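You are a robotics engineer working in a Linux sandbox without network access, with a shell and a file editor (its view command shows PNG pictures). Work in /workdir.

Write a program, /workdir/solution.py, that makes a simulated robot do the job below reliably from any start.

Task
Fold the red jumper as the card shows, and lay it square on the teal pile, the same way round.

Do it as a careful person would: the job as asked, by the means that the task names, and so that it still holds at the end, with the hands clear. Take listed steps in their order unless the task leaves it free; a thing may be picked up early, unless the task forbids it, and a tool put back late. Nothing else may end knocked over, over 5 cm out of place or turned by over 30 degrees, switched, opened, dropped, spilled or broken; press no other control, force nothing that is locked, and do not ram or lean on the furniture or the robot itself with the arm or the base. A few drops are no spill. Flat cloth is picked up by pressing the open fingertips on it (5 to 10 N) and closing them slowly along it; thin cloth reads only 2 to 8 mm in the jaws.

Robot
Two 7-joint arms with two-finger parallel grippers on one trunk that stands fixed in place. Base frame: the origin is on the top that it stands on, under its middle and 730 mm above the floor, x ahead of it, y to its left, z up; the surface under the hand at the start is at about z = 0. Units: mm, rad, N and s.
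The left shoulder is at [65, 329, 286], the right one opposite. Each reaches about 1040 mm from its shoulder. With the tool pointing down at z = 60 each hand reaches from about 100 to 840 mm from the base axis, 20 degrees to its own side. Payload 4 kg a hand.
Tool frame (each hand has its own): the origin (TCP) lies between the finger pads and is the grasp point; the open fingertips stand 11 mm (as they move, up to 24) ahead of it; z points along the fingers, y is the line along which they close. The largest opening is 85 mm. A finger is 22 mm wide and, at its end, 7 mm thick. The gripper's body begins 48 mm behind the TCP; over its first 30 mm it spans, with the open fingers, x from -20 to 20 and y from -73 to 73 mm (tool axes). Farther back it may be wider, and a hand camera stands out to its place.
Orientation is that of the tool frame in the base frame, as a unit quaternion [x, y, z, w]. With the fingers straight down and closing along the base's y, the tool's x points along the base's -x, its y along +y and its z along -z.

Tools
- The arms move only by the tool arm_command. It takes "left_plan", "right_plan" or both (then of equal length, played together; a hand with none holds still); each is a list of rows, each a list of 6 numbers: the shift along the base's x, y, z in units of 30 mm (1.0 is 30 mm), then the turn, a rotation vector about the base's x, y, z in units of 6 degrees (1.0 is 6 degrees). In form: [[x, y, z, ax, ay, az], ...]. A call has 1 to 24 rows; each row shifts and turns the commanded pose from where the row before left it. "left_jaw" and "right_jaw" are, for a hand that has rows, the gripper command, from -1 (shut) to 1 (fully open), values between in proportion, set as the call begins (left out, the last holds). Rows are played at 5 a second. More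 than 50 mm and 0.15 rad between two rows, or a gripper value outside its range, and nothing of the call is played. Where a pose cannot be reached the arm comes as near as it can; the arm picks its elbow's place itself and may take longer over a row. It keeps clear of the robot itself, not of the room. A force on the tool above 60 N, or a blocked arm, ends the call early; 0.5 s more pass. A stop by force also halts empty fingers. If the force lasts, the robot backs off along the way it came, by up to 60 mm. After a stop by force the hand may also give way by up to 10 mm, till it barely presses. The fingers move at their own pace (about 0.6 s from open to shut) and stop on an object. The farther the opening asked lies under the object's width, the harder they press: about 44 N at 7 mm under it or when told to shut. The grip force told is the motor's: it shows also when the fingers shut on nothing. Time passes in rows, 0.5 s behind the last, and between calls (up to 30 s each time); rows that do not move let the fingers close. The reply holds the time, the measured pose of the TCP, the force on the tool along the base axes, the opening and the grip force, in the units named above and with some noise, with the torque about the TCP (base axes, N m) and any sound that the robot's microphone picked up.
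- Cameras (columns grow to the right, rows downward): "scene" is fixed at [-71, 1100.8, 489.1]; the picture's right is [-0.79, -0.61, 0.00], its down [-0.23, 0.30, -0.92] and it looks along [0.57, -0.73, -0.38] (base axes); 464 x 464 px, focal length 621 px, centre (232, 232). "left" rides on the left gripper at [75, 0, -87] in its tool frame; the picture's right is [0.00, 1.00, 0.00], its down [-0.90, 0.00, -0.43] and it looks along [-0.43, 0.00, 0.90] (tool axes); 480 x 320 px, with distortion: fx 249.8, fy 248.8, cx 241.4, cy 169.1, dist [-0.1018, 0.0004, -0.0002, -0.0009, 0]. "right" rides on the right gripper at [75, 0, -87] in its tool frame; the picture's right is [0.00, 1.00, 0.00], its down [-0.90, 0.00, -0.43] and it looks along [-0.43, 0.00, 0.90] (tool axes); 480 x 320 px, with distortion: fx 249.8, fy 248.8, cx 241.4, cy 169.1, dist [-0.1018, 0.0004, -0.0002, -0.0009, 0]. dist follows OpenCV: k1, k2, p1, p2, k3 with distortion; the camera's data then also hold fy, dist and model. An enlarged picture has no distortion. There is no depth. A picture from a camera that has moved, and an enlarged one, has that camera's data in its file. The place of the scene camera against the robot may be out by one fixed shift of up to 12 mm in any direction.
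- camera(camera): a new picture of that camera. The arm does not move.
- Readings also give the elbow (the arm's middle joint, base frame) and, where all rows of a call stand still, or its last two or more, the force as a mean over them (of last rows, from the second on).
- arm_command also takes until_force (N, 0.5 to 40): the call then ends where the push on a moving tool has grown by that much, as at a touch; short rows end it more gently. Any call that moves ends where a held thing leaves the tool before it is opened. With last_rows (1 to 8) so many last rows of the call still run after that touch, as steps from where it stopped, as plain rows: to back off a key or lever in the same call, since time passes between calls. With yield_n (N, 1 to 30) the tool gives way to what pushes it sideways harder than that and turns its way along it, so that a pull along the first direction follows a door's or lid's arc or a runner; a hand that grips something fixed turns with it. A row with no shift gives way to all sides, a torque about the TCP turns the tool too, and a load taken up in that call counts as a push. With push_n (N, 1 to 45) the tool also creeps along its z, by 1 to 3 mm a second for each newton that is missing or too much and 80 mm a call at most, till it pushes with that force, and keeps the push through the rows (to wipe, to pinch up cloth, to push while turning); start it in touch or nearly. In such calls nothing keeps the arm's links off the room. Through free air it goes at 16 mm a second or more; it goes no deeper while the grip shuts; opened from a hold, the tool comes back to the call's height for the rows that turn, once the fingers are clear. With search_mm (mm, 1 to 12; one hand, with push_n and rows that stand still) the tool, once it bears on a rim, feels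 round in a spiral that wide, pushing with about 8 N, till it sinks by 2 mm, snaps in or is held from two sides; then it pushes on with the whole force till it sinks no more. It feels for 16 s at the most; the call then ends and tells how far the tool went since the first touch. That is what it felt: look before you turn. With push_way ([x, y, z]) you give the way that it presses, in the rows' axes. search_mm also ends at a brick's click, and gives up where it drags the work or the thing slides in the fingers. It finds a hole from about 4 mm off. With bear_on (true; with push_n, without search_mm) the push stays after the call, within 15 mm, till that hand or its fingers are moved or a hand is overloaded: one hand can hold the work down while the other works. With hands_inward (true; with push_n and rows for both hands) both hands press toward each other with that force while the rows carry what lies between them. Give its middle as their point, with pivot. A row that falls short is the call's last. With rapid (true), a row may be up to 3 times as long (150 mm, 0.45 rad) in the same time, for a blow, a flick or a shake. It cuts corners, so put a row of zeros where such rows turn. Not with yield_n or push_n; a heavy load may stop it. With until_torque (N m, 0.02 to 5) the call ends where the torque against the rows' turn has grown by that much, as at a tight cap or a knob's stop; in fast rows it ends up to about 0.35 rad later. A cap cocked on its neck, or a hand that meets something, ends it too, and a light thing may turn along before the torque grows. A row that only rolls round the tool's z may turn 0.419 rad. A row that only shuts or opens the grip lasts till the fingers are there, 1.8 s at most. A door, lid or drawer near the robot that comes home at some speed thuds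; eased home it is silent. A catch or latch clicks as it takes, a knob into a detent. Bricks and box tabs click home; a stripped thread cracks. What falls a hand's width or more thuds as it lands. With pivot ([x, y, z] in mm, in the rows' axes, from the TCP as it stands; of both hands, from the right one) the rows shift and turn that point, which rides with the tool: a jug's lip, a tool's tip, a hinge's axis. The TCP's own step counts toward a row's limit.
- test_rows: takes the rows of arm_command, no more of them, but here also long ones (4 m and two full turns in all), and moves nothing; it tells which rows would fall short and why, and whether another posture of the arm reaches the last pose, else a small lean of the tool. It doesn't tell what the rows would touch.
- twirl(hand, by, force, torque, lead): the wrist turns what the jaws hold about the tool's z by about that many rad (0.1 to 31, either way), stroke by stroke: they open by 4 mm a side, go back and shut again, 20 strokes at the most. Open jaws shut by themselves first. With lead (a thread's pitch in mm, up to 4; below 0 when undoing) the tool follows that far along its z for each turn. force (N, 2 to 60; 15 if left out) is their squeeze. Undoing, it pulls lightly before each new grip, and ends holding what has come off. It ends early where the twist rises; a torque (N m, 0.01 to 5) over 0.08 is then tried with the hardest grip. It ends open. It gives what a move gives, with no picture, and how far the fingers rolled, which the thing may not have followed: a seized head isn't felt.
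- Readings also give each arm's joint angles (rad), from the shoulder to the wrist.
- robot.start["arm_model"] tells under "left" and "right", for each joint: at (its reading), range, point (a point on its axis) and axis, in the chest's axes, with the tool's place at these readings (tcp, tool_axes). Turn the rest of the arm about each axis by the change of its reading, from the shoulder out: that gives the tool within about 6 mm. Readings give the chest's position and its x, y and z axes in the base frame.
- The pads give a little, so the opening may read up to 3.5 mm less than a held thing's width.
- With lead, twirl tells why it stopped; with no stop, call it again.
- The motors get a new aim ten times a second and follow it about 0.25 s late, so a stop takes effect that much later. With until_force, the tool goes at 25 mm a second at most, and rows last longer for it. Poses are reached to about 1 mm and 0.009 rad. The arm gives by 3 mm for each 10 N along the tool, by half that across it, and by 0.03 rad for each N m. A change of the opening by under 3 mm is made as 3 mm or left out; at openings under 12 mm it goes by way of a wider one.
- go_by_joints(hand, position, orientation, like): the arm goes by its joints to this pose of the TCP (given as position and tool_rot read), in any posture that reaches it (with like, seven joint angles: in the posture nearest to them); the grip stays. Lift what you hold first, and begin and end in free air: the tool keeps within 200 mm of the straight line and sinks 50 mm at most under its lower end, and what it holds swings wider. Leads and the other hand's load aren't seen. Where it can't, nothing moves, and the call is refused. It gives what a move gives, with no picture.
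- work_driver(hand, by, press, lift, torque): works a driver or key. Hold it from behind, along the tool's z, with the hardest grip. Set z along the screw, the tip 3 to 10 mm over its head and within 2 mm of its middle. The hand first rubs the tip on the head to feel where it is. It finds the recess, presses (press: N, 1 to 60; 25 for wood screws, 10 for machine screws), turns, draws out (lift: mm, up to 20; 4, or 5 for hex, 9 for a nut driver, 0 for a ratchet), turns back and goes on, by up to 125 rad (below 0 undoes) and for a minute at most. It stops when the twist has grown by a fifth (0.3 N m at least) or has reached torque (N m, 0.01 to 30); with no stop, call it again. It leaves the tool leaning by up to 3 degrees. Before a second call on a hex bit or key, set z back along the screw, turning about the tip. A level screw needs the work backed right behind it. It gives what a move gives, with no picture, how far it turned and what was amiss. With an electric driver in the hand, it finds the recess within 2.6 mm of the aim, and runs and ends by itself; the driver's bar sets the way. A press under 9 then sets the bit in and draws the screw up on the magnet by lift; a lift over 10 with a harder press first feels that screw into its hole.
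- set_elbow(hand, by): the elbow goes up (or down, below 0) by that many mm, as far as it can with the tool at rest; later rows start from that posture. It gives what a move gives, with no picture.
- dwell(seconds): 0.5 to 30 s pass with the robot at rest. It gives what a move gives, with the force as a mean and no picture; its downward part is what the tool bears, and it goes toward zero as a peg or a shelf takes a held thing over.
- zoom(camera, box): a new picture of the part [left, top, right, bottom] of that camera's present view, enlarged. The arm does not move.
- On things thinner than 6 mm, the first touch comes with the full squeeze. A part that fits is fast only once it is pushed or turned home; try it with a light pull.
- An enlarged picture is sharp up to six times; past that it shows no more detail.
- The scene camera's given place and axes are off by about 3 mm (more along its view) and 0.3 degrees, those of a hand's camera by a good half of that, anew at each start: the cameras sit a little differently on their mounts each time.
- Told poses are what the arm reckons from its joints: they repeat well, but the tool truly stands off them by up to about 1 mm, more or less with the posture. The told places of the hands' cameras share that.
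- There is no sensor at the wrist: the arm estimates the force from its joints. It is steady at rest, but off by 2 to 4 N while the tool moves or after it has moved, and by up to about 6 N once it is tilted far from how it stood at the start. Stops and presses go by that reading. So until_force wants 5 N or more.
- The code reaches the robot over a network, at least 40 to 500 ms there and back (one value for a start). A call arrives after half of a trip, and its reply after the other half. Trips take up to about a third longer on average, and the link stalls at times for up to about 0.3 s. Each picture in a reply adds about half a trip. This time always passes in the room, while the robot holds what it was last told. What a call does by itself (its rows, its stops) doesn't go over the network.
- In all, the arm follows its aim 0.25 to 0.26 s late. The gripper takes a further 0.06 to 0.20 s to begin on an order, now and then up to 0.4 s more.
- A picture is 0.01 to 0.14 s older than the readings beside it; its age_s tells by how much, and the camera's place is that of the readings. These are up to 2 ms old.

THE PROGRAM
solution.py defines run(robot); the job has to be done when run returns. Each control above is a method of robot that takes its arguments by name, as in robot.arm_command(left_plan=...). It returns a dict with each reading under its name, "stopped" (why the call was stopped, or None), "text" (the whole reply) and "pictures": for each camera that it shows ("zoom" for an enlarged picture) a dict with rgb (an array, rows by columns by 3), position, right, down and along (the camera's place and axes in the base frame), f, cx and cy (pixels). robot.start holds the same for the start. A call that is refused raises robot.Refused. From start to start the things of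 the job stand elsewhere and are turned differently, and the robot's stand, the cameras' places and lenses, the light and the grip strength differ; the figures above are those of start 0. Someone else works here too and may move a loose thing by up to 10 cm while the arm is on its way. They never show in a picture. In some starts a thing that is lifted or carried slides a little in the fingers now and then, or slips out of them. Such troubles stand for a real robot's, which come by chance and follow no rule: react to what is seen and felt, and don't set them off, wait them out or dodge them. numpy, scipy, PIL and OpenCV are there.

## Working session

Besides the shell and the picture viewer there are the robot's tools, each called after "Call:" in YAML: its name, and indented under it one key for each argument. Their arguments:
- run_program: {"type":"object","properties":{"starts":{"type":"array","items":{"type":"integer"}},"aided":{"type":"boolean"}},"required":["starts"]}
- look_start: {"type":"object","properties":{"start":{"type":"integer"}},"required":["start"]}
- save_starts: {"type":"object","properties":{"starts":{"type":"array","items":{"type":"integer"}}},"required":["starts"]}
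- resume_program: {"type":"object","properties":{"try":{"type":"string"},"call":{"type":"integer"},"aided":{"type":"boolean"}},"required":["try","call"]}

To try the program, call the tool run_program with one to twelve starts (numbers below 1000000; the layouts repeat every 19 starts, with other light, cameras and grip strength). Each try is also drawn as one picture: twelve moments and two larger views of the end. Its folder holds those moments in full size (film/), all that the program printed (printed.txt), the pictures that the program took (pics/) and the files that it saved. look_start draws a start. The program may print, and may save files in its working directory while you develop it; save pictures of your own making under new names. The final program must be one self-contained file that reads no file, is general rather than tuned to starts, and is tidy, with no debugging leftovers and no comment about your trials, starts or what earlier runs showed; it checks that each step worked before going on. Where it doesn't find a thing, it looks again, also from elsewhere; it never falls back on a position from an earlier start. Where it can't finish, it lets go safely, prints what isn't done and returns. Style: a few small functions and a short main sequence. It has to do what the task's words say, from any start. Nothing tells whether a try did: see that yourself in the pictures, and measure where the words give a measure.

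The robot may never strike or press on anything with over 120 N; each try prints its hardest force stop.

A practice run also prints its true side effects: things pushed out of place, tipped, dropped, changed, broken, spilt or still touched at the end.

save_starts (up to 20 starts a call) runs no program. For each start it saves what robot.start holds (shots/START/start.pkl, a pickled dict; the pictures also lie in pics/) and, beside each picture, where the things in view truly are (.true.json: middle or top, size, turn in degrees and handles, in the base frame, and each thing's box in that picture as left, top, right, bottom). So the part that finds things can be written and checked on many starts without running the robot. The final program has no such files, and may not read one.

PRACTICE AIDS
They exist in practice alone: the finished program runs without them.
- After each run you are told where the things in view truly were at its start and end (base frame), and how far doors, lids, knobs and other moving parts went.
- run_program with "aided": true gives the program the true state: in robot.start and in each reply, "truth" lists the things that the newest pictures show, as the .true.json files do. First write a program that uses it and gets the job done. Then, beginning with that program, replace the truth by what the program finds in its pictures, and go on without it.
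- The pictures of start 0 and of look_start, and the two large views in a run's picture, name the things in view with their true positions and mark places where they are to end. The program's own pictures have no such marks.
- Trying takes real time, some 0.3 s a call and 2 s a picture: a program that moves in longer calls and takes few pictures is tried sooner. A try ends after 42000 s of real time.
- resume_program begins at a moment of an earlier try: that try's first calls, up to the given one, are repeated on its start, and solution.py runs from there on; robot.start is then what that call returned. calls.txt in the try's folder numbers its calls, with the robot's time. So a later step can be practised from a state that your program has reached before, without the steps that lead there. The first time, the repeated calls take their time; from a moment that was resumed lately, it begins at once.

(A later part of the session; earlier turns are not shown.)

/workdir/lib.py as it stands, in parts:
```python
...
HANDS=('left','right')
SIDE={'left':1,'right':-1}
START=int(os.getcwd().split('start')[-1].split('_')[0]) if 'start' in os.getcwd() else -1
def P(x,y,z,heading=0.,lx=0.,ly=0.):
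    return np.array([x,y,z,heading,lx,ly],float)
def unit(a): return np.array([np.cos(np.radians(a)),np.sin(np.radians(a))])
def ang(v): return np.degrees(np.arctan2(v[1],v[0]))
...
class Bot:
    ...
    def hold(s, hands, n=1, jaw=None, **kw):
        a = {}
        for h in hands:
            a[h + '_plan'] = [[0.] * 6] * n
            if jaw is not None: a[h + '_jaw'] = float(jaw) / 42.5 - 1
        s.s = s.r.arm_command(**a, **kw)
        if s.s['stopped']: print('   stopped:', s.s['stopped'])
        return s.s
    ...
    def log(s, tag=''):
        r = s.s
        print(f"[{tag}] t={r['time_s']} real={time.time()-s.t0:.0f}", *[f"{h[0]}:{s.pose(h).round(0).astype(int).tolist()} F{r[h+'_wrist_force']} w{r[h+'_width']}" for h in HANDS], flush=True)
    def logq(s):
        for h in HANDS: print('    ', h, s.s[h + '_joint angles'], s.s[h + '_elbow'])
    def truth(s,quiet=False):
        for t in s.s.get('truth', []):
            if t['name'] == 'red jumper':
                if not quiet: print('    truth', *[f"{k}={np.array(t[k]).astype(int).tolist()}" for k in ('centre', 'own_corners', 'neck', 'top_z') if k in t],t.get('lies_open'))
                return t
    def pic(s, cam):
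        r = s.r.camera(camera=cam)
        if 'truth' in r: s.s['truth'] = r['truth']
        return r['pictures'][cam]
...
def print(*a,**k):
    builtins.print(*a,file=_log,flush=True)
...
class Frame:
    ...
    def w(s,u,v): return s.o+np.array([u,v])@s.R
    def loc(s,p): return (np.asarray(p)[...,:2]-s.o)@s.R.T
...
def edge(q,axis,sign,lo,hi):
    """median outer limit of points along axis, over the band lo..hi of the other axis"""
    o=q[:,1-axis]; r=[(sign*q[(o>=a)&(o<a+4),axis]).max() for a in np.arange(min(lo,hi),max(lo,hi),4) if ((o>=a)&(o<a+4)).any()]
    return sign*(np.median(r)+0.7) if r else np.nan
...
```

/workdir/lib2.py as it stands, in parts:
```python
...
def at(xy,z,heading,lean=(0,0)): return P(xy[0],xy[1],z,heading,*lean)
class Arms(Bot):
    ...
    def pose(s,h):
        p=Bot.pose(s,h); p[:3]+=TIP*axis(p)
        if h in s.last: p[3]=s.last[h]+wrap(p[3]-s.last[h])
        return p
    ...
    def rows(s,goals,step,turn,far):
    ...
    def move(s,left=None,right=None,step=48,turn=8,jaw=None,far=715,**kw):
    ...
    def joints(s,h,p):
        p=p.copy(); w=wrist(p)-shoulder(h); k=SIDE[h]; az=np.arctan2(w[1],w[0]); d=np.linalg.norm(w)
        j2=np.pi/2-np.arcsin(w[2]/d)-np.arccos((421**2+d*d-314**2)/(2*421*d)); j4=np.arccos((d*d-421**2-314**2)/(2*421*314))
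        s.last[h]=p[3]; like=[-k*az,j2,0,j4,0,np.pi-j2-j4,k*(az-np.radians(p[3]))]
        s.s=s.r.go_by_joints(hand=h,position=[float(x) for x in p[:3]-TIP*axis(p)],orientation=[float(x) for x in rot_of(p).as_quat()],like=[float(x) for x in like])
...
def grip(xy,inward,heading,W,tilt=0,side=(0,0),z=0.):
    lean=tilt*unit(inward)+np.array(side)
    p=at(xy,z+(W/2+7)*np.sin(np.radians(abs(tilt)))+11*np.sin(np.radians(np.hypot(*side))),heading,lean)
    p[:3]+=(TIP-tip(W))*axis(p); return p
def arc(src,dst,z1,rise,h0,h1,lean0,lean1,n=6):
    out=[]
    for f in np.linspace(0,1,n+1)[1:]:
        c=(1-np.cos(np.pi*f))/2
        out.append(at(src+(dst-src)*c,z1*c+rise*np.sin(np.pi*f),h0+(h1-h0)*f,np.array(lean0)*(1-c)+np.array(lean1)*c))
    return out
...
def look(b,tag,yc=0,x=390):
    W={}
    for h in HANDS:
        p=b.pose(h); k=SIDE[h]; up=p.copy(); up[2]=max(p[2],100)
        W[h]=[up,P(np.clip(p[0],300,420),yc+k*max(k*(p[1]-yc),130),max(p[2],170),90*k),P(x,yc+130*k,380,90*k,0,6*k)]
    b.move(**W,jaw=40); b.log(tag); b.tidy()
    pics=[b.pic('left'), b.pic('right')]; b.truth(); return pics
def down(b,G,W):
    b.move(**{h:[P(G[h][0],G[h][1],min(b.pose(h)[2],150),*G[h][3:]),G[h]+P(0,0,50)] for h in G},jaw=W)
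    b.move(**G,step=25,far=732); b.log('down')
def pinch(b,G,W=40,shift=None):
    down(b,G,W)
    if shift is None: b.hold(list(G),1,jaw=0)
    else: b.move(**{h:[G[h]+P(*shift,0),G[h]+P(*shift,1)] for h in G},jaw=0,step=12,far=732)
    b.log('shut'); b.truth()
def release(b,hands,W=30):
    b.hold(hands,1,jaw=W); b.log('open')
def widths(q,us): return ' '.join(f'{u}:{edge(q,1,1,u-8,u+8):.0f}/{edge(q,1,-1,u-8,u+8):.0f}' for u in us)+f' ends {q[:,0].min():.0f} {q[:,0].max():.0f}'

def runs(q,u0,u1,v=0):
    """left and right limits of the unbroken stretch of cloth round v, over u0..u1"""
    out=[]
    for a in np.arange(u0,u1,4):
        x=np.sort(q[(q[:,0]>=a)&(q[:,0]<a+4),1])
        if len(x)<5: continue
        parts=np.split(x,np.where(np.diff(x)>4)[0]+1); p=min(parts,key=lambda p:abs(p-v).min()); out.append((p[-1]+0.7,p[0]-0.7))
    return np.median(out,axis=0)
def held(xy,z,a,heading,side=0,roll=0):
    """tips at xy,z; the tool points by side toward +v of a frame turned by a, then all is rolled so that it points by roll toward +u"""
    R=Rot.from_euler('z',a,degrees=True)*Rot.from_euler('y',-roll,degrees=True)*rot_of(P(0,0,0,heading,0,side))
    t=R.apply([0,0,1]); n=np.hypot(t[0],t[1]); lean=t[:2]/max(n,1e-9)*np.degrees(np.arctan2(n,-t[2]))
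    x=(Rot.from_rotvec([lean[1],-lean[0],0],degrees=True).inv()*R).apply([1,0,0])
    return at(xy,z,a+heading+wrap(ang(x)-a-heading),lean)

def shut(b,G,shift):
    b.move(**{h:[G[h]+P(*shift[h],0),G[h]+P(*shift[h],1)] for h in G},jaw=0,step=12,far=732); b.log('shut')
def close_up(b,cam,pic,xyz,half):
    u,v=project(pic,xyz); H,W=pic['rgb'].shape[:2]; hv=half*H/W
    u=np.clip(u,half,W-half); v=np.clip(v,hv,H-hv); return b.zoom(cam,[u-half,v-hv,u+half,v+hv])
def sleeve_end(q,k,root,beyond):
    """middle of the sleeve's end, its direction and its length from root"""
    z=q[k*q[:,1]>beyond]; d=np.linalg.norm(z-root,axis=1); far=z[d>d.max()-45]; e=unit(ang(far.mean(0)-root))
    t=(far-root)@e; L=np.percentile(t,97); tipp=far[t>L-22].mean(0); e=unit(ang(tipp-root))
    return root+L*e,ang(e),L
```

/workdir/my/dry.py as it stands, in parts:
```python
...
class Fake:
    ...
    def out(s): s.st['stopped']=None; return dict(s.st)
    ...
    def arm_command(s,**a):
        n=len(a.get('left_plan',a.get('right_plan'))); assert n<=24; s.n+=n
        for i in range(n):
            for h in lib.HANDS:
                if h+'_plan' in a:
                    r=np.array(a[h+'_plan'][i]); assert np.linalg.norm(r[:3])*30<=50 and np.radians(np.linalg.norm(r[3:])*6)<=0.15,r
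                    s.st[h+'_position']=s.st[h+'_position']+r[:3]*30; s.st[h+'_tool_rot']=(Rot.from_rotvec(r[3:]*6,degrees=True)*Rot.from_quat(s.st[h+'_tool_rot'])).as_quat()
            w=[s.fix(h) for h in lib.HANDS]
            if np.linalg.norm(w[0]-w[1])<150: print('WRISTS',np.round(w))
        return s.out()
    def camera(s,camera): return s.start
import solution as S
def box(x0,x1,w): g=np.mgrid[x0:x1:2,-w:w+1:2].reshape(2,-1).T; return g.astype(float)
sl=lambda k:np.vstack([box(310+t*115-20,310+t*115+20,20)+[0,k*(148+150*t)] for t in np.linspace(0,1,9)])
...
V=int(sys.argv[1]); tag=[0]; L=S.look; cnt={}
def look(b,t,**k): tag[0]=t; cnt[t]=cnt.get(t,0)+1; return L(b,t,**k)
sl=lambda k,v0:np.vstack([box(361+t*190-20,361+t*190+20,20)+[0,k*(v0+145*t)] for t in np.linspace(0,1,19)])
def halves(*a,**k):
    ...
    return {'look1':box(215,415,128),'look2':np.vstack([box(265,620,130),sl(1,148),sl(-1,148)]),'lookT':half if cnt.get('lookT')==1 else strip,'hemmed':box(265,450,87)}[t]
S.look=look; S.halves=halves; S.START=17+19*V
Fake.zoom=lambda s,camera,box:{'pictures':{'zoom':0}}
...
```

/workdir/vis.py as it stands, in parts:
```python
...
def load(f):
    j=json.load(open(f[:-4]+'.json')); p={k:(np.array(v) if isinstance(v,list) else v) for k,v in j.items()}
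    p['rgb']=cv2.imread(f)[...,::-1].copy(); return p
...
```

View /workdir/my/m1.png

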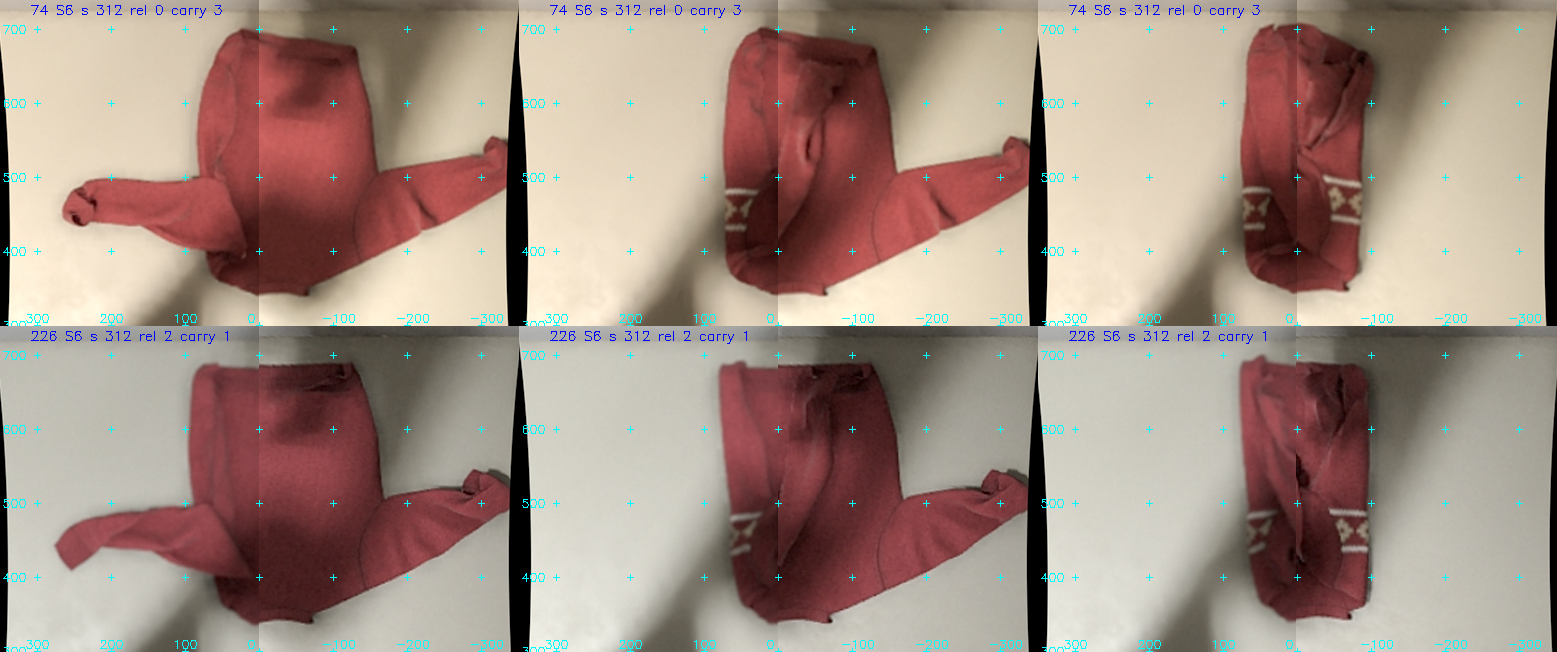

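View /workdir/my/m.png

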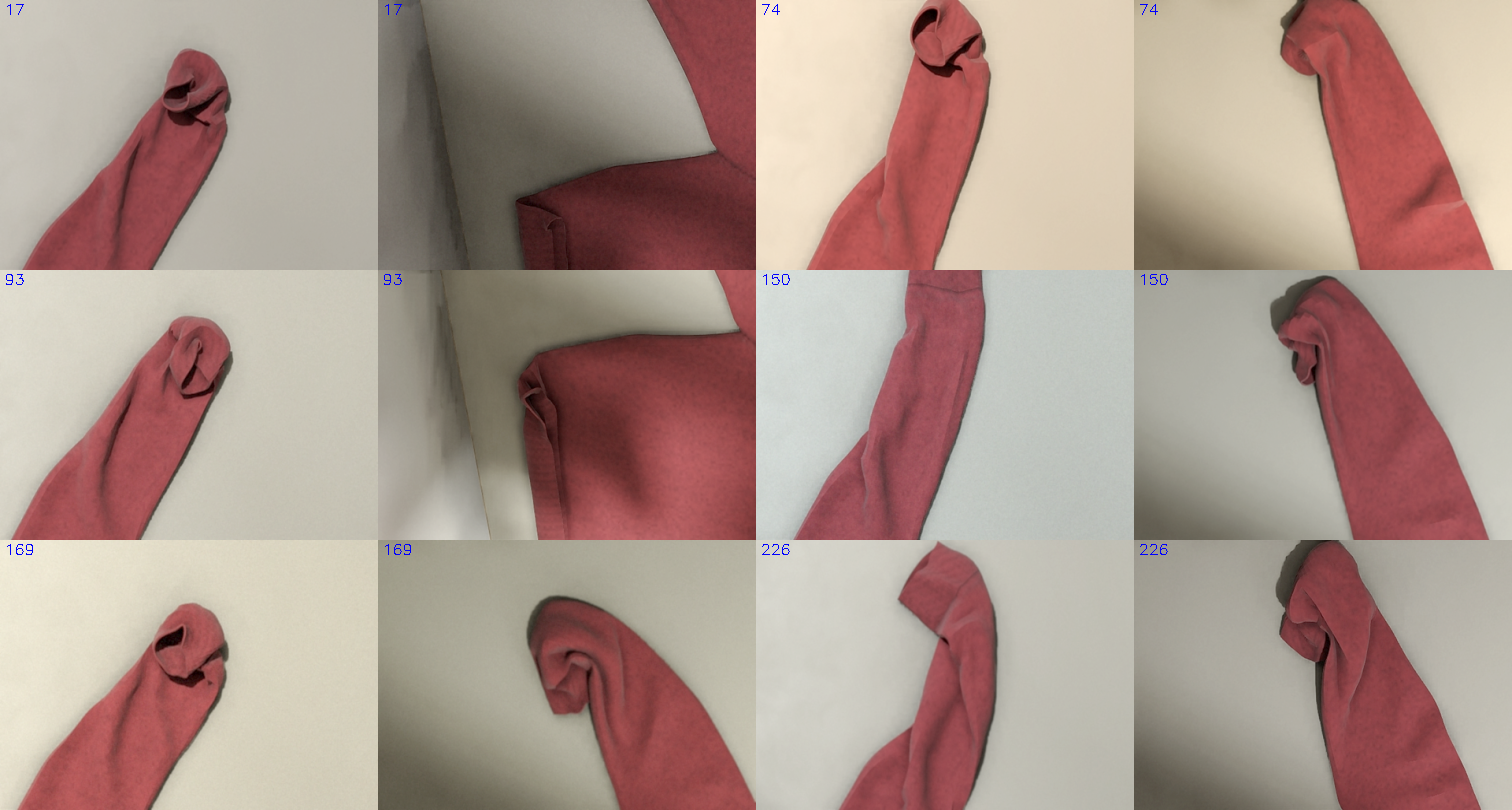

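```bash
cd /workdir && cat runs/016_start55/calls.txt | cut -c1-400; cat runs/016_start55/printed.txt | head -20 | cut -c1-300; python3 - <<'E'
import pickle
for s in range(19):
    d=pickle.load(open(f'/workdir/shots/{s}/start.pkl','rb'))
    print(s,d['left_position'],d['left_joint angles'],d['right_position'],d['right_joint angles'])
E
cat runs/016_start55/log.txt | cut -c1-250 | head -30
```

```text
1 9.4 s go_by_joints
2 13.1 s go_by_joints
3 15.2 s arm_command
Traceback (most recent call last):
  File "solution.py", line 17, in run
    pinch(b,G,30)
    ~~~~~^^^^^^^^
  File "/workdir/lib2.py", line 103, in pinch
    down(b,G,W)
    ~~~~^^^^^^^
  File "/workdir/lib2.py", line 100, in down
    b.move(**{h:[P(G[h][0],G[h][1],min(b.pose(h)[2],150),*G[h][3:]),G[h]+P(0,0,50)] for h in G},jaw=W)
    ~~~~~~^^^^^^^^^^^^^^^^^^^^^^^^^^^^^^^^^^^^^^^^^^^^^^^^^^^^^^^^^^^^^^^^^^^^^^^^^^^^^^^^^^^^^^^^^^^^
  File "/workdir/lib2.py", line 57, in move
    if miss>40: print(s.s['text']); raise RuntimeError('move failed')
                                    ^^^^^^^^^^^^^^^^^^^^^^^^^^^^^^^^^
RuntimeError: move failed
0 [343.0, 305.9, 365.2] [1.84, -0.534, 1.093, 1.761, 0.471, 1.639, 2.365] [374.1, -40.0, 304.0] [0.656, 0.3, -0.117, 1.513, 0.035, 1.332, 2.365]
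1 [432.4, 643.4, 255.6] [-0.599, 0.461, 0.161, 1.428, -0.075, 1.258, -2.377] [375.1, 37.0, 291.8] [0.908, 0.431, 0.075, 1.354, -0.031, 1.356, 2.309]
2 [356.0, 122.1, 362.5] [0.325, 0.131, -0.332, 1.546, 0.044, 1.47, 2.485] [395.8, -233.7, 365.6] [-0.759, 0.34, -1.412, 1.553, 0.337, 1.532, 2.487]
3 [425.6, 174.3, 353.0] [-0.073, 0.258, -0.627, 1.464, 0.15, 1.468, 2.588] [429.2, -165.5, 339.2] [-0.15, 0.311, -0.782, 1.478, 0.218, 1.442, 2.506]
4 [231.3, 296.6, 354.1] [0.93, -0.408, 0.422, 1.981, 0.161, 1.538, 2.597] [460.0, 6.3, 235.4] [1.295, 0.782, 1.196, 1.354, -0.719, 1.471, 2.998]
5 [361.6, 103.9, 365.4] [0.346, 0.171, -0.361, 1.494, 0.061, 1.487, 2.435] [393.4, -239.4, 363.8] [2.236, -0.508, 1.386, 1.623, 0.499, 1.613, 2.286]
6 [455.9, 60.1, 365.4] [0.401, 0.426, -0.33, 1.152, 0.134, 1.583, 2.438] [365.9, -279.6, 337.4] [1.998, -0.522, 1.25, 1.785, 0.494, 1.539, 2.328]
7 [325.0, 190.0, 235.3] [-0.03, 0.098, -0.553, 2.023, 0.061, 1.035, 2.588] [368.3, -76.3, 235.1] [-1.637, -0.627, -1.756, 1.731, 2.506, -1.332, 0.012]
8 [357.9, 116.0, 365.1] [0.302, 0.147, -0.375, 1.522, 0.054, 1.482, 2.463] [411.4, -205.4, 329.1] [-0.557, 0.38, -1.257, 1.592, 0.365, 1.435, 2.412]
9 [366.0, 508.7, 364.4] [-0.112, 0.096, 0.475, 1.581, -0.044, 1.475, -2.553] [376.3, 7.9, 364.9] [0.857, 0.358, 0.066, 1.23, -0.023, 1.553, 2.347]
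10 [256.2, 275.5, 335.1] [1.166, -0.36, 0.585, 1.997, 0.197, 1.452, 2.506] [369.0, 72.7, 235.2] [0.949, 0.525, 0.059, 1.388, -0.031, 1.23, 2.253]
11 [359.4, 111.6, 365.6] [0.284, 0.159, -0.41, 1.511, 0.063, 1.484, 2.445] [411.1, -206.3, 277.6] [-0.456, 0.351, -1.058, 1.724, 0.319, 1.253, 2.466]
12 [359.7, 110.9, 365.3] [0.304, 0.161, -0.391, 1.51, 0.061, 1.485, 2.447] [397.7, -232.1, 365.7] [-0.745, 0.34, -1.398, 1.548, 0.335, 1.532, 2.485]
13 [452.9, 512.2, 262.2] [-0.093, 0.353, 0.478, 1.607, -0.169, 1.223, -2.538] [374.3, 33.7, 351.8] [0.848, 0.408, -0.01, 1.197, 0.003, 1.538, 2.283]
14 [382.8, 496.3, 365.5] [-0.073, 0.12, 0.469, 1.552, -0.054, 1.485, -2.597] [376.2, 10.0, 311.9] [0.829, 0.375, 0.016, 1.375, -0.005, 1.389, 2.33]
15 [428.9, 167.2, 335.3] [-0.082, 0.288, -0.668, 1.494, 0.178, 1.422, 2.546] [419.7, -188.3, 332.0] [-0.278, 0.281, -0.855, 1.552, 0.213, 1.407, 2.548]
16 [425.7, 173.1, 319.5] [0.042, 0.253, -0.468, 1.555, 0.115, 1.363, 2.62] [431.8, -159.0, 358.3] [-0.119, 0.314, -0.77, 1.41, 0.216, 1.503, 2.501]
17 [420.5, 464.7, 318.0] [0.346, 0.234, 0.897, 1.637, -0.187, 1.36, -2.564] [374.6, -31.3, 314.0] [0.672, 0.309, -0.117, 1.468, 0.037, 1.367, 2.351]
18 [388.4, 246.1, 341.2] [0.045, 0.079, -0.218, 1.669, 0.017, 1.398, 2.873] [349.5, -138.4, 351.6] [0.162, 0.108, -0.469, 1.613, 0.051, 1.431, 2.503]
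    truth centre=[502, 233, 24] own_corners=[[504, 330, 5], [601, 158, 3], [532, 193, 9], [449, 221, 3]] neck=[565, 265, 1] top_z=88 0.2
variant S4 s 312 rel 0 carry 2
   TROUBLE stopped in row 1 (left hand): the arm was blocked (hand on something outside); the commanded pose is now the measured one [] miss 369
[trouble] t=15.2 real=13 l:[417, 426, 283, -224, -2, -2] F[0.9, 1.9, -0.1] w85.1 r:[380, -100, 200, 0, 0, 0] F[0.3, -0.2, 0.2] w85.1
     left [0.661, 0.368, 1.319, 1.672, -0.368, 1.436, -1.658] [190.0, 241.2, 675.9]
     right [0.623, 0.291, 0.007, 1.796, -0.005, 1.052, -0.613] [161.1, -264.2, 689.1]
time_s: 15.2
left_position: [418.1, 426.5, 307.1]
left_tool_rot: [0.376, 0.926, -0.024, -0.009]
left_wrist_force: [0.9, 1.9, -0.1]
left_ft_torque: [-0.04, -0.01, 0.09]
left_width: 85.1
left_grasp_force: 0.0
left_joint angles: [0.661, 0.368, 1.319, 1.672, -0.368, 1.436, -1.658]
left_elbow: [190.0, 241.2, 675.9]
right_position: [380.1, -99.8, 223.8]
right_tool_rot: [1.0, 0.001, -0.001, -0.001]
right_wrist_force: [0.3, -0.2, 0.2]
right_ft_torque: [0.17, 0.07, -0.04]
right_width: 85.1
right_grasp_force: 0.0
right_joint angles: [0.623, 0.291, 0.007, 1.796, -0.005, 1.052, -0.613]
right_elbow: [161.1, -264.2, 689.1]
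left joints allow a turn about the tool's z of: [5.061, -2.094]
right joints allow a turn about the tool's z of: [2.618, -4.887]
the left wrist leant on something, up to 68 N
chest position: [-0.2, 0.2, 285.8]
chest axes: [[1.0, 0.0, 0.0], [0.0, 1.0, 0.0], [0.0, 0.0, 1.0]]
hardest press of base, trunk or arm so far: 65 N
stops so far: 2
```

```bash
cd /workdir
cat >> lib2.py <<'E'
def fit_body(pts,F):
    """frame of the spread jumper from its hem and side edges"""
    for _ in range(3):
        q=F.loc(pts); u=edge(q,0,1,-70,70); us=u-np.array([150,120,90,60,30.]); mids=[runs(q,a-8,a+8).mean() for a in us]
        slope,v=np.polyfit(us-u,mids,1); turn=0.6*np.degrees(np.arctan(slope))+0.4*np.degrees(np.arctan2(edge(q,0,1,v-95,v-35)-edge(q,0,1,v+35,v+95),130))
        F=Frame(F.w(u,v)-355*unit(F.a+turn),F.a+turn)
    return F
E
cat > solution.py <<'E'
import sys; sys.path.insert(0,'/workdir')
from lib2 import *
def flip_way(F,k,p0,S,target,h0,turn):
    r=k*(p0[1]-S[1]); R=np.linalg.norm(p0-S); out=[at(F.w(p0[0]-4,S[1]+k*c*r),s*r,h0+turn*f) for c,s,f in ((0.88,0.3,0.05),(0.58,0.7,0.25),(0,0.9,0.5))]
    d0=np.array([p0[0]-S[0],0,r]); d1=np.r_[target-S,0]; e=unit(F.a+ang(d1))
    for f in (0.35,0.7):
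        d=d0*(1-f)+d1*f; d*=0.93*R/np.linalg.norm(d); out.append(at(F.w(*(S+d[:2])),d[2]+8,h0+turn*(0.5+0.5*f),-15*f*e))
    return out+[at(F.w(*target),18,h0+turn,-20*e)]
def run(robot):
    b=Arms(robot); t=b.truth(); V=((START-17)//19)%12; yc=-60
    method,sweep=[('P',0),('S6',1),('S6',0),('P',1),('S6',1),('P',0),('S6',0),('S6',1),('P',0),('P',1),('S6',1),('S6',0)][V]
    zd=[185,205,225][V%3]; gv=V%4; zw=[7,12][V>5]; print('variant',method,'sw',sweep*zw,'zd',zd,'carry',gv)
    oc=np.array(t['own_corners']); c=np.array(t['centre'])
    b.move(**{h:P(350,b.pose(h)[1],220,b.pose(h)[3]) for h in HANDS})
    b.joints('right',P(380,-100,200,0)); b.joints('left',P(380,300,200,-60))
    G={}
    for h,q in zip(HANDS,oc[:2]):
        d=(q-c)[:2]; d/=np.linalg.norm(d); G[h]=grip(q[:2]-12*d,0,ang(d)-(180 if h=='left' else 0),30,z=1)
    pinch(b,G,30)
    H={'left':70,'right':110}
    def both(*way,hd=H,**kw):
        b.move(**{h:[P(x,yc+s*SIDE[h],z,hd[h],lx,0) for x,s,z,lx in way] for h in HANDS},**kw)
    b.move(left=[G['left']+P(-20,0,100),P(400,330,200,0),P(330,yc+335,330,90)],right=[G['right']+P(-30,-30,100),P(400,-100,200,40),P(330,yc-335,330,90)]); b.log('up'); b.logq()
    s0=312; both((125,s0,315,-28)); b.hold(HANDS,3); b.pic('scene'); b.truth()
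    both((150,s0,zd,-25),(250,s0,zd-15,-8),(415,s0+4,35,0),(432,s0+4,14,0)); b.log('laid'); b.logq()
    release(b,HANDS,50)
    if sweep:
        b.move(**{h:b.pose(h)+P(0,0,50) for h in HANDS})
        def stroke(*way,**kw): b.move(**{h:[at(np.array([432,yc+(s0+4)*SIDE[h]])+d*unit(68*SIDE[h]),z,H[h]) for d,z in way] for h in HANDS},**kw)
        stroke((-75,60),(-75,zw),jaw=16); stroke((75,zw),(85,50),step=25); b.log('swept')
    pts=halves(look(b,'look1',yc,340),yc); mid=np.median(pts[:,1]); pts=pts[abs(pts[:,1]-mid)<180]
    hem={h:pts[np.argmax(pts@[-1,0.6*SIDE[h]])] for h in HANDS}; crease=edge(pts,0,1,mid-90,mid+90); print('hem',hem,'crease',crease)
    G={h:grip(hem[h]+[10,-16*SIDE[h]],0,90*SIDE[h],36,z=1) for h in HANDS}
    pinch(b,G,36)
    s=np.linalg.norm(G['left'][:2]-G['right'][:2])/2; x0=(G['left'][0]+G['right'][0])/2; r=np.clip(crease-x0,185,200); x1=min(crease+r+5,640); yc=(G['left'][1]+G['right'][1])/2
    both((x0+0.3*r,s,0.5*r,0),(crease,s,0.87*r,0),(crease+0.65*r,s,0.6*r,0),(x1,s,10,-10),hd={'left':90,'right':-90}); b.log('flipped')
    release(b,HANDS,30); b.move(**{h:b.pose(h)+P(22,0,6,0,10) for h in HANDS})
    pics=look(b,'look2',yc,420); pts=halves(pics,yc); F=fit_body(pts,Frame((250,yc),0)); q=F.loc(pts); print('frame',F.o,F.a,widths(q,(30,55,100,200,260,340)))
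    for h,p in zip(HANDS,pics):
        cuff,al,L=sleeve_end(q,SIDE[h],np.array([96,148*SIDE[h]]),165); print('cuff',h,cuff,al,L); close_up(b,h,p,[*F.w(*(cuff-30*unit(al))),8],70)
    end=355; ln=87; a=26; W=36
    def let_go(dirs):
        release(b,list(dirs),26)
        b.move(**{h:[b.pose(h)+P(*(22*d),10),b.pose(h)+P(*(28*d),90)] for h,d in dirs.items()})
    def sleeve(k,line,beyond,v1):
        own,other=('left','right') if k>0 else ('right','left'); S=np.array([42,line*k])
        cuff,al,L=sleeve_end(q,k,S+[54,0],beyond); ca=24; p0=cuff-ca*unit(al); R=np.linalg.norm(p0-S)
        h0=F.a+al-90*k; g=grip(F.w(*(cuff-(ca-W/2)*unit(al))),F.a+al+180,h0,W,6)
        v1=max(v1,2*line-k*p0[1]+8); al1=-k*np.degrees(np.arcsin((line-v1)/R)); target=S+(R-3)*unit(al1); print('cuff',own,cuff,al,L,'R',R,'target',target)
        b.move(**{own:P(g[0],g[1],130,g[3]),other:P(370,yc-k*330,220,-45*k)})
        down(b,{own:g},W); shut(b,{own:g},{own:-unit(F.a+al)*W/2}); b.move(**{own:flip_way(F,k,p0,S,target,h0,180*k-al+al1)},step=35); b.log('sleeve'); let_go({own:unit(F.a+al1)})
        b.move(**{own:P(470,yc+k*130,170,45*k)})
    if method=='P':
        for k in (1,-1): sleeve(k,148,165,-42)
        q=F.loc(halves(look(b,'lookP',yc,420),yc,z=8)); print('edges',widths(q,(30,55,100,160,220,280,end-15)))
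    for k in (1,-1):
        own,other=('left','right') if k>0 else ('right','left'); inward=F.a-90*k; v=unit(inward); G={}; way={}
        for h,u,z in ((own,62,18),(other,end-17,12)):
            e=np.clip(k*runs(q,u-8,u+8)[int(k<0)],115,140) if h==other else np.clip(k*runs(q,u-8,u+8)[int(k<0)],135,165) if method=='P' else 152
            side=(-4 if h==own else 0)*unit(F.a); G[h]=grip(F.w(u,k*(e-a+W/2)),inward,F.a,W,6,side); r=max(e-a-ln,5); print('side',k,h,e)
            way[h]=arc(F.w(u,k*(e-a)),F.w(u,k*(ln-r)),z+5*(method=='P' and h==own),r+10,F.a,F.a,G[h][4:],-25*v+side)
        b.move(**{own:P(G[own][0]+20,G[own][1],170,*G[own][3:]),other:P(520,yc-k*130,170,F.a)})
        b.move(**{other:P(G[other][0],G[other][1],100,*G[other][3:])})
        down(b,G,W); shut(b,G,{h:v*W/2 for h in G}); b.move(**way,step=30); b.log('folded'); let_go({h:v for h in HANDS})
        b.move(**{other:P(500,yc-k*160,170,0),own:P(330,yc+k*140,170,0)})
        q=F.loc(halves(look(b,'side',yc,420),yc,z=8)); print('edges',widths(q,(30,55,100,160,220,280,end-15)))
        if method=='S6':
            sleeve(k,22,112,-50 if sweep else -25)
            q=F.loc(halves(look(b,'lookT',yc,420),yc,z=8)); print('edges',widths(q,(30,55,100,160,220,280,end-15)))
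    close_up(b,'scene',b.pic('scene'),[*F.w(180,0),10],90)
    a2,land,zs=[(30,12,68),(30,12,78),(38,18,68),(38,18,78)][gv]
    mid0=runs(q,45,65).mean(); mid=runs(q,end-20,end-8).mean(); top=q[abs(q[:,1]-mid0)<60,0].min(); G={}; way={}
    for h in HANDS:
        k=SIDE[h]; v=mid+62*k; end=edge(q,0,1,v-10,v+10); side=-10*k*unit(F.a+90)
        G[h]=grip(F.w(end-a+W/2,v),F.a+180,F.a+90*k,W,6,side); u1=top+land+a
        way[h]=arc(F.w(end-a,v),F.w(u1,mid0+62*k),26,(end-a-u1)*0.43,G[h][3],G[h][3],G[h][4:],22*unit(F.a)+side,8)
    b.move(**{h:P(420,yc+130*SIDE[h],160,90*SIDE[h]) for h in HANDS})
    pinch(b,G,W,shift=unit(F.a+180)*W/2)
    b.move(**way,step=35); b.log('hem')
    release(b,HANDS,28)
    b.move(**{h:b.pose(h)+P(*(-25*unit(F.a)),8) for h in HANDS})
    q=F.loc(halves(look(b,'hemmed',yc,380),yc,z=14)); print('package',widths(q,(40,80,120,160)))
    close_up(b,'scene',b.pic('scene'),[*F.w(95,0),10],60)
    a=a2; W=a+10; s=64; top=q[:,0].min(); end=edge(q,0,1,-40,40); mid=runs(q,top+45,top+70).mean()
    G={}; side={'left':-8,'right':20}; u0={}
    for h in HANDS:
        v=mid+s*SIDE[h]; u0[h]=edge(q,0,-1,v-10,v+10)+a
        G[h]=grip(F.w(u0[h]-W/2,v),F.a,F.a+90,W,3,side[h]*unit(F.a+90),z=-1)
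    b.move(left=P(350,yc+150,170,90),right=P(380,yc-150,170,0,0,10))
    b.move(right=P(G['right'][0],G['right'][1]-30,130,*G['right'][3:]))
    down(b,G,W); shut(b,G,{h:unit(F.a)*(W/2-5) for h in G}); close_up(b,'scene',b.pic('scene'),[*F.w(60,0),20],60)
    u=np.mean(list(u0.values())); L=end-u+5; T=Frame((329,684),-25)
    def carry(way,**kw): b.move(**{h:[held(Frame(o,A).w(0,(s+1)*SIDE[h]),z,A,90,side[h],r) for o,z,A,r in way] for h in HANDS},step=35,turn=6,**kw)
    carry([(F.w(u+du,mid),z,F.a,0) for du,z in ((15,60),(60,125),(95,175),(100,250))]); b.log('lifted'); b.truth()
    t0=-88; t1=L-(end-top)/2+3; print('L',L,'t1',t1)
    carry([((340,350),260,F.a/2+T.a/2,0),(T.w(0,-60),265,T.a,0),(T.w(t0,0),L+85,T.a,0)]); b.log('over'); sc=b.pic('scene'); close_up(b,'scene',sc,[*T.w(-60,0),150],130)
    carry([(T.w(t0+f*(t1-t0),0),zs+2+g*(L+55-zs),T.a,-32*min(1.3*f,1)) for f,g in ((0.03,1),(0.3,0.83),(0.62,0.55),(0.88,0.24),(1,0))]); b.log('placed'); b.truth(); close_up(b,'left',b.pic('left'),[*T.w(t1,40),70],150)
    release(b,HANDS,32)
    d=unit(T.a); b.move(**{h:[b.pose(h)+P(*((a+10)*d),6),b.pose(h)+P(*((a+10)*d),80,0,*(15*d))] for h in HANDS},step=20)
    b.move(right=P(380,330,200,70,0,30),left=P(320,740,220,90))
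    b.move(left=P(329,650,330,90,0,11),right=P(380,100,200,60,0,20),step=35); b.log('end'); b.pic('left'); b.truth()
    close_up(b,'scene',sc,[329,684,60],110)
E
python3 - <<'E'
s=open('/workdir/my/dry.py').read()
i=s.index('sl=lambda k,v0'); j=s.index('S.look=look')
s=s[:i]+'''sl=lambda k,v0:np.vstack([box(346+t*90-20,346+t*90+20,20)+[0,k*(v0+225*t)] for t in np.linspace(0,1,29)])
def halves(*a,**k):
    t=tag[0]; strip=box(250,605,87); half=np.vstack([strip,box(250,605,65)-[0,65],sl(-1,148)])
    if t=='side': return (np.vstack([half,sl(1,22)]) if cnt[t]==1 else np.vstack([strip]+([] if 'lookP' in cnt else [sl(-1,22)])))-[0,60]
    return {'look1':box(200,400,128),'lookP':box(250,605,140),'look2':np.vstack([box(250,605,130),sl(1,148),sl(-1,148)]),'lookT':half if cnt.get('lookT')==1 else strip,'hemmed':box(250,435,87)}[t]-[0,60]
'''+s[j:]
s=s.replace("def look(b,t,**k): tag[0]=t; cnt[t]=cnt.get(t,0)+1; return L(b,t,**k)","def look(b,t,*a,**k): tag[0]=t; cnt[t]=cnt.get(t,0)+1; return L(b,t,*a,**k)")
s=s.replace("if np.linalg.norm(w[0]-w[1])<150: print('WRISTS',np.round(w))","if np.linalg.norm(w[0]-w[1])<150: print('WRISTS',np.round(w))\n            for x in w:\n                if x[0]>745-55 or x[1]<-500 or (x[1]>350 and x[0]>534+0.5*x[2]-70) or (x[2]>545 and x[0]>430): print('ROOM',tag,np.round(x))")
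open('/workdir/my/dry.py','w').write(s)
E
cp solution.py old/exp15.py; for v in 1 3 2; do echo V$v; python3 my/dry.py $v 2>&1 | grep -E "KIN|WRISTS|ROOM|rows|Error|error|line " | awk 'NR%2==1' | head -24; done
```

```text
V1
KIN left [323.   6. 133.] [228.  59. 423.] 347 [ 0.55  0.33 -3.08]
KIN right [ 308. -125.  115.] [ 223. -163.  410.] 265 [-0.63  0.19  2.97]
KIN right [ 288. -123.   73.] [ 217. -138.  374.] 264 [-0.97  0.18 -2.87]
KIN right [ 258. -122.   91.] [ 199. -121.  395.] 274 [-0.53  0.32  3.05]
KIN left [265.  22. 140.] [178.  62. 435.] 328 [0.53 0.43 3.09]
V3
KIN left [328.   6. 131.] [234.  59. 422.] 349 [ 0.55  0.32 -3.07]
KIN right [ 314. -125.  113.] [ 227. -165.  408.] 264 [-0.68  0.17  3.  ]
KIN right [ 294. -123.   72.] [ 221. -140.  373.] 264 [-1.03  0.17 -2.83]
KIN right [ 264. -122.   91.] [ 204. -124.  395.] 274 [-0.54  0.31  3.04]
KIN left [270.  22. 140.] [182.  62. 435.] 330 [0.52 0.42 3.11]
V2
KIN left [328.   6. 131.] [234.  59. 422.] 349 [ 0.55  0.32 -3.07]
KIN right [ 314. -125.  113.] [ 227. -165.  408.] 264 [-0.68  0.17  3.  ]
KIN right [ 294. -123.   72.] [ 221. -140.  373.] 264 [-1.03  0.17 -2.83]
KIN right [ 264. -122.   91.] [ 204. -124.  395.] 274 [-0.54  0.31  3.04]
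KIN left [270.  22. 140.] [182.  62. 435.] 330 [0.52 0.42 3.11]
```

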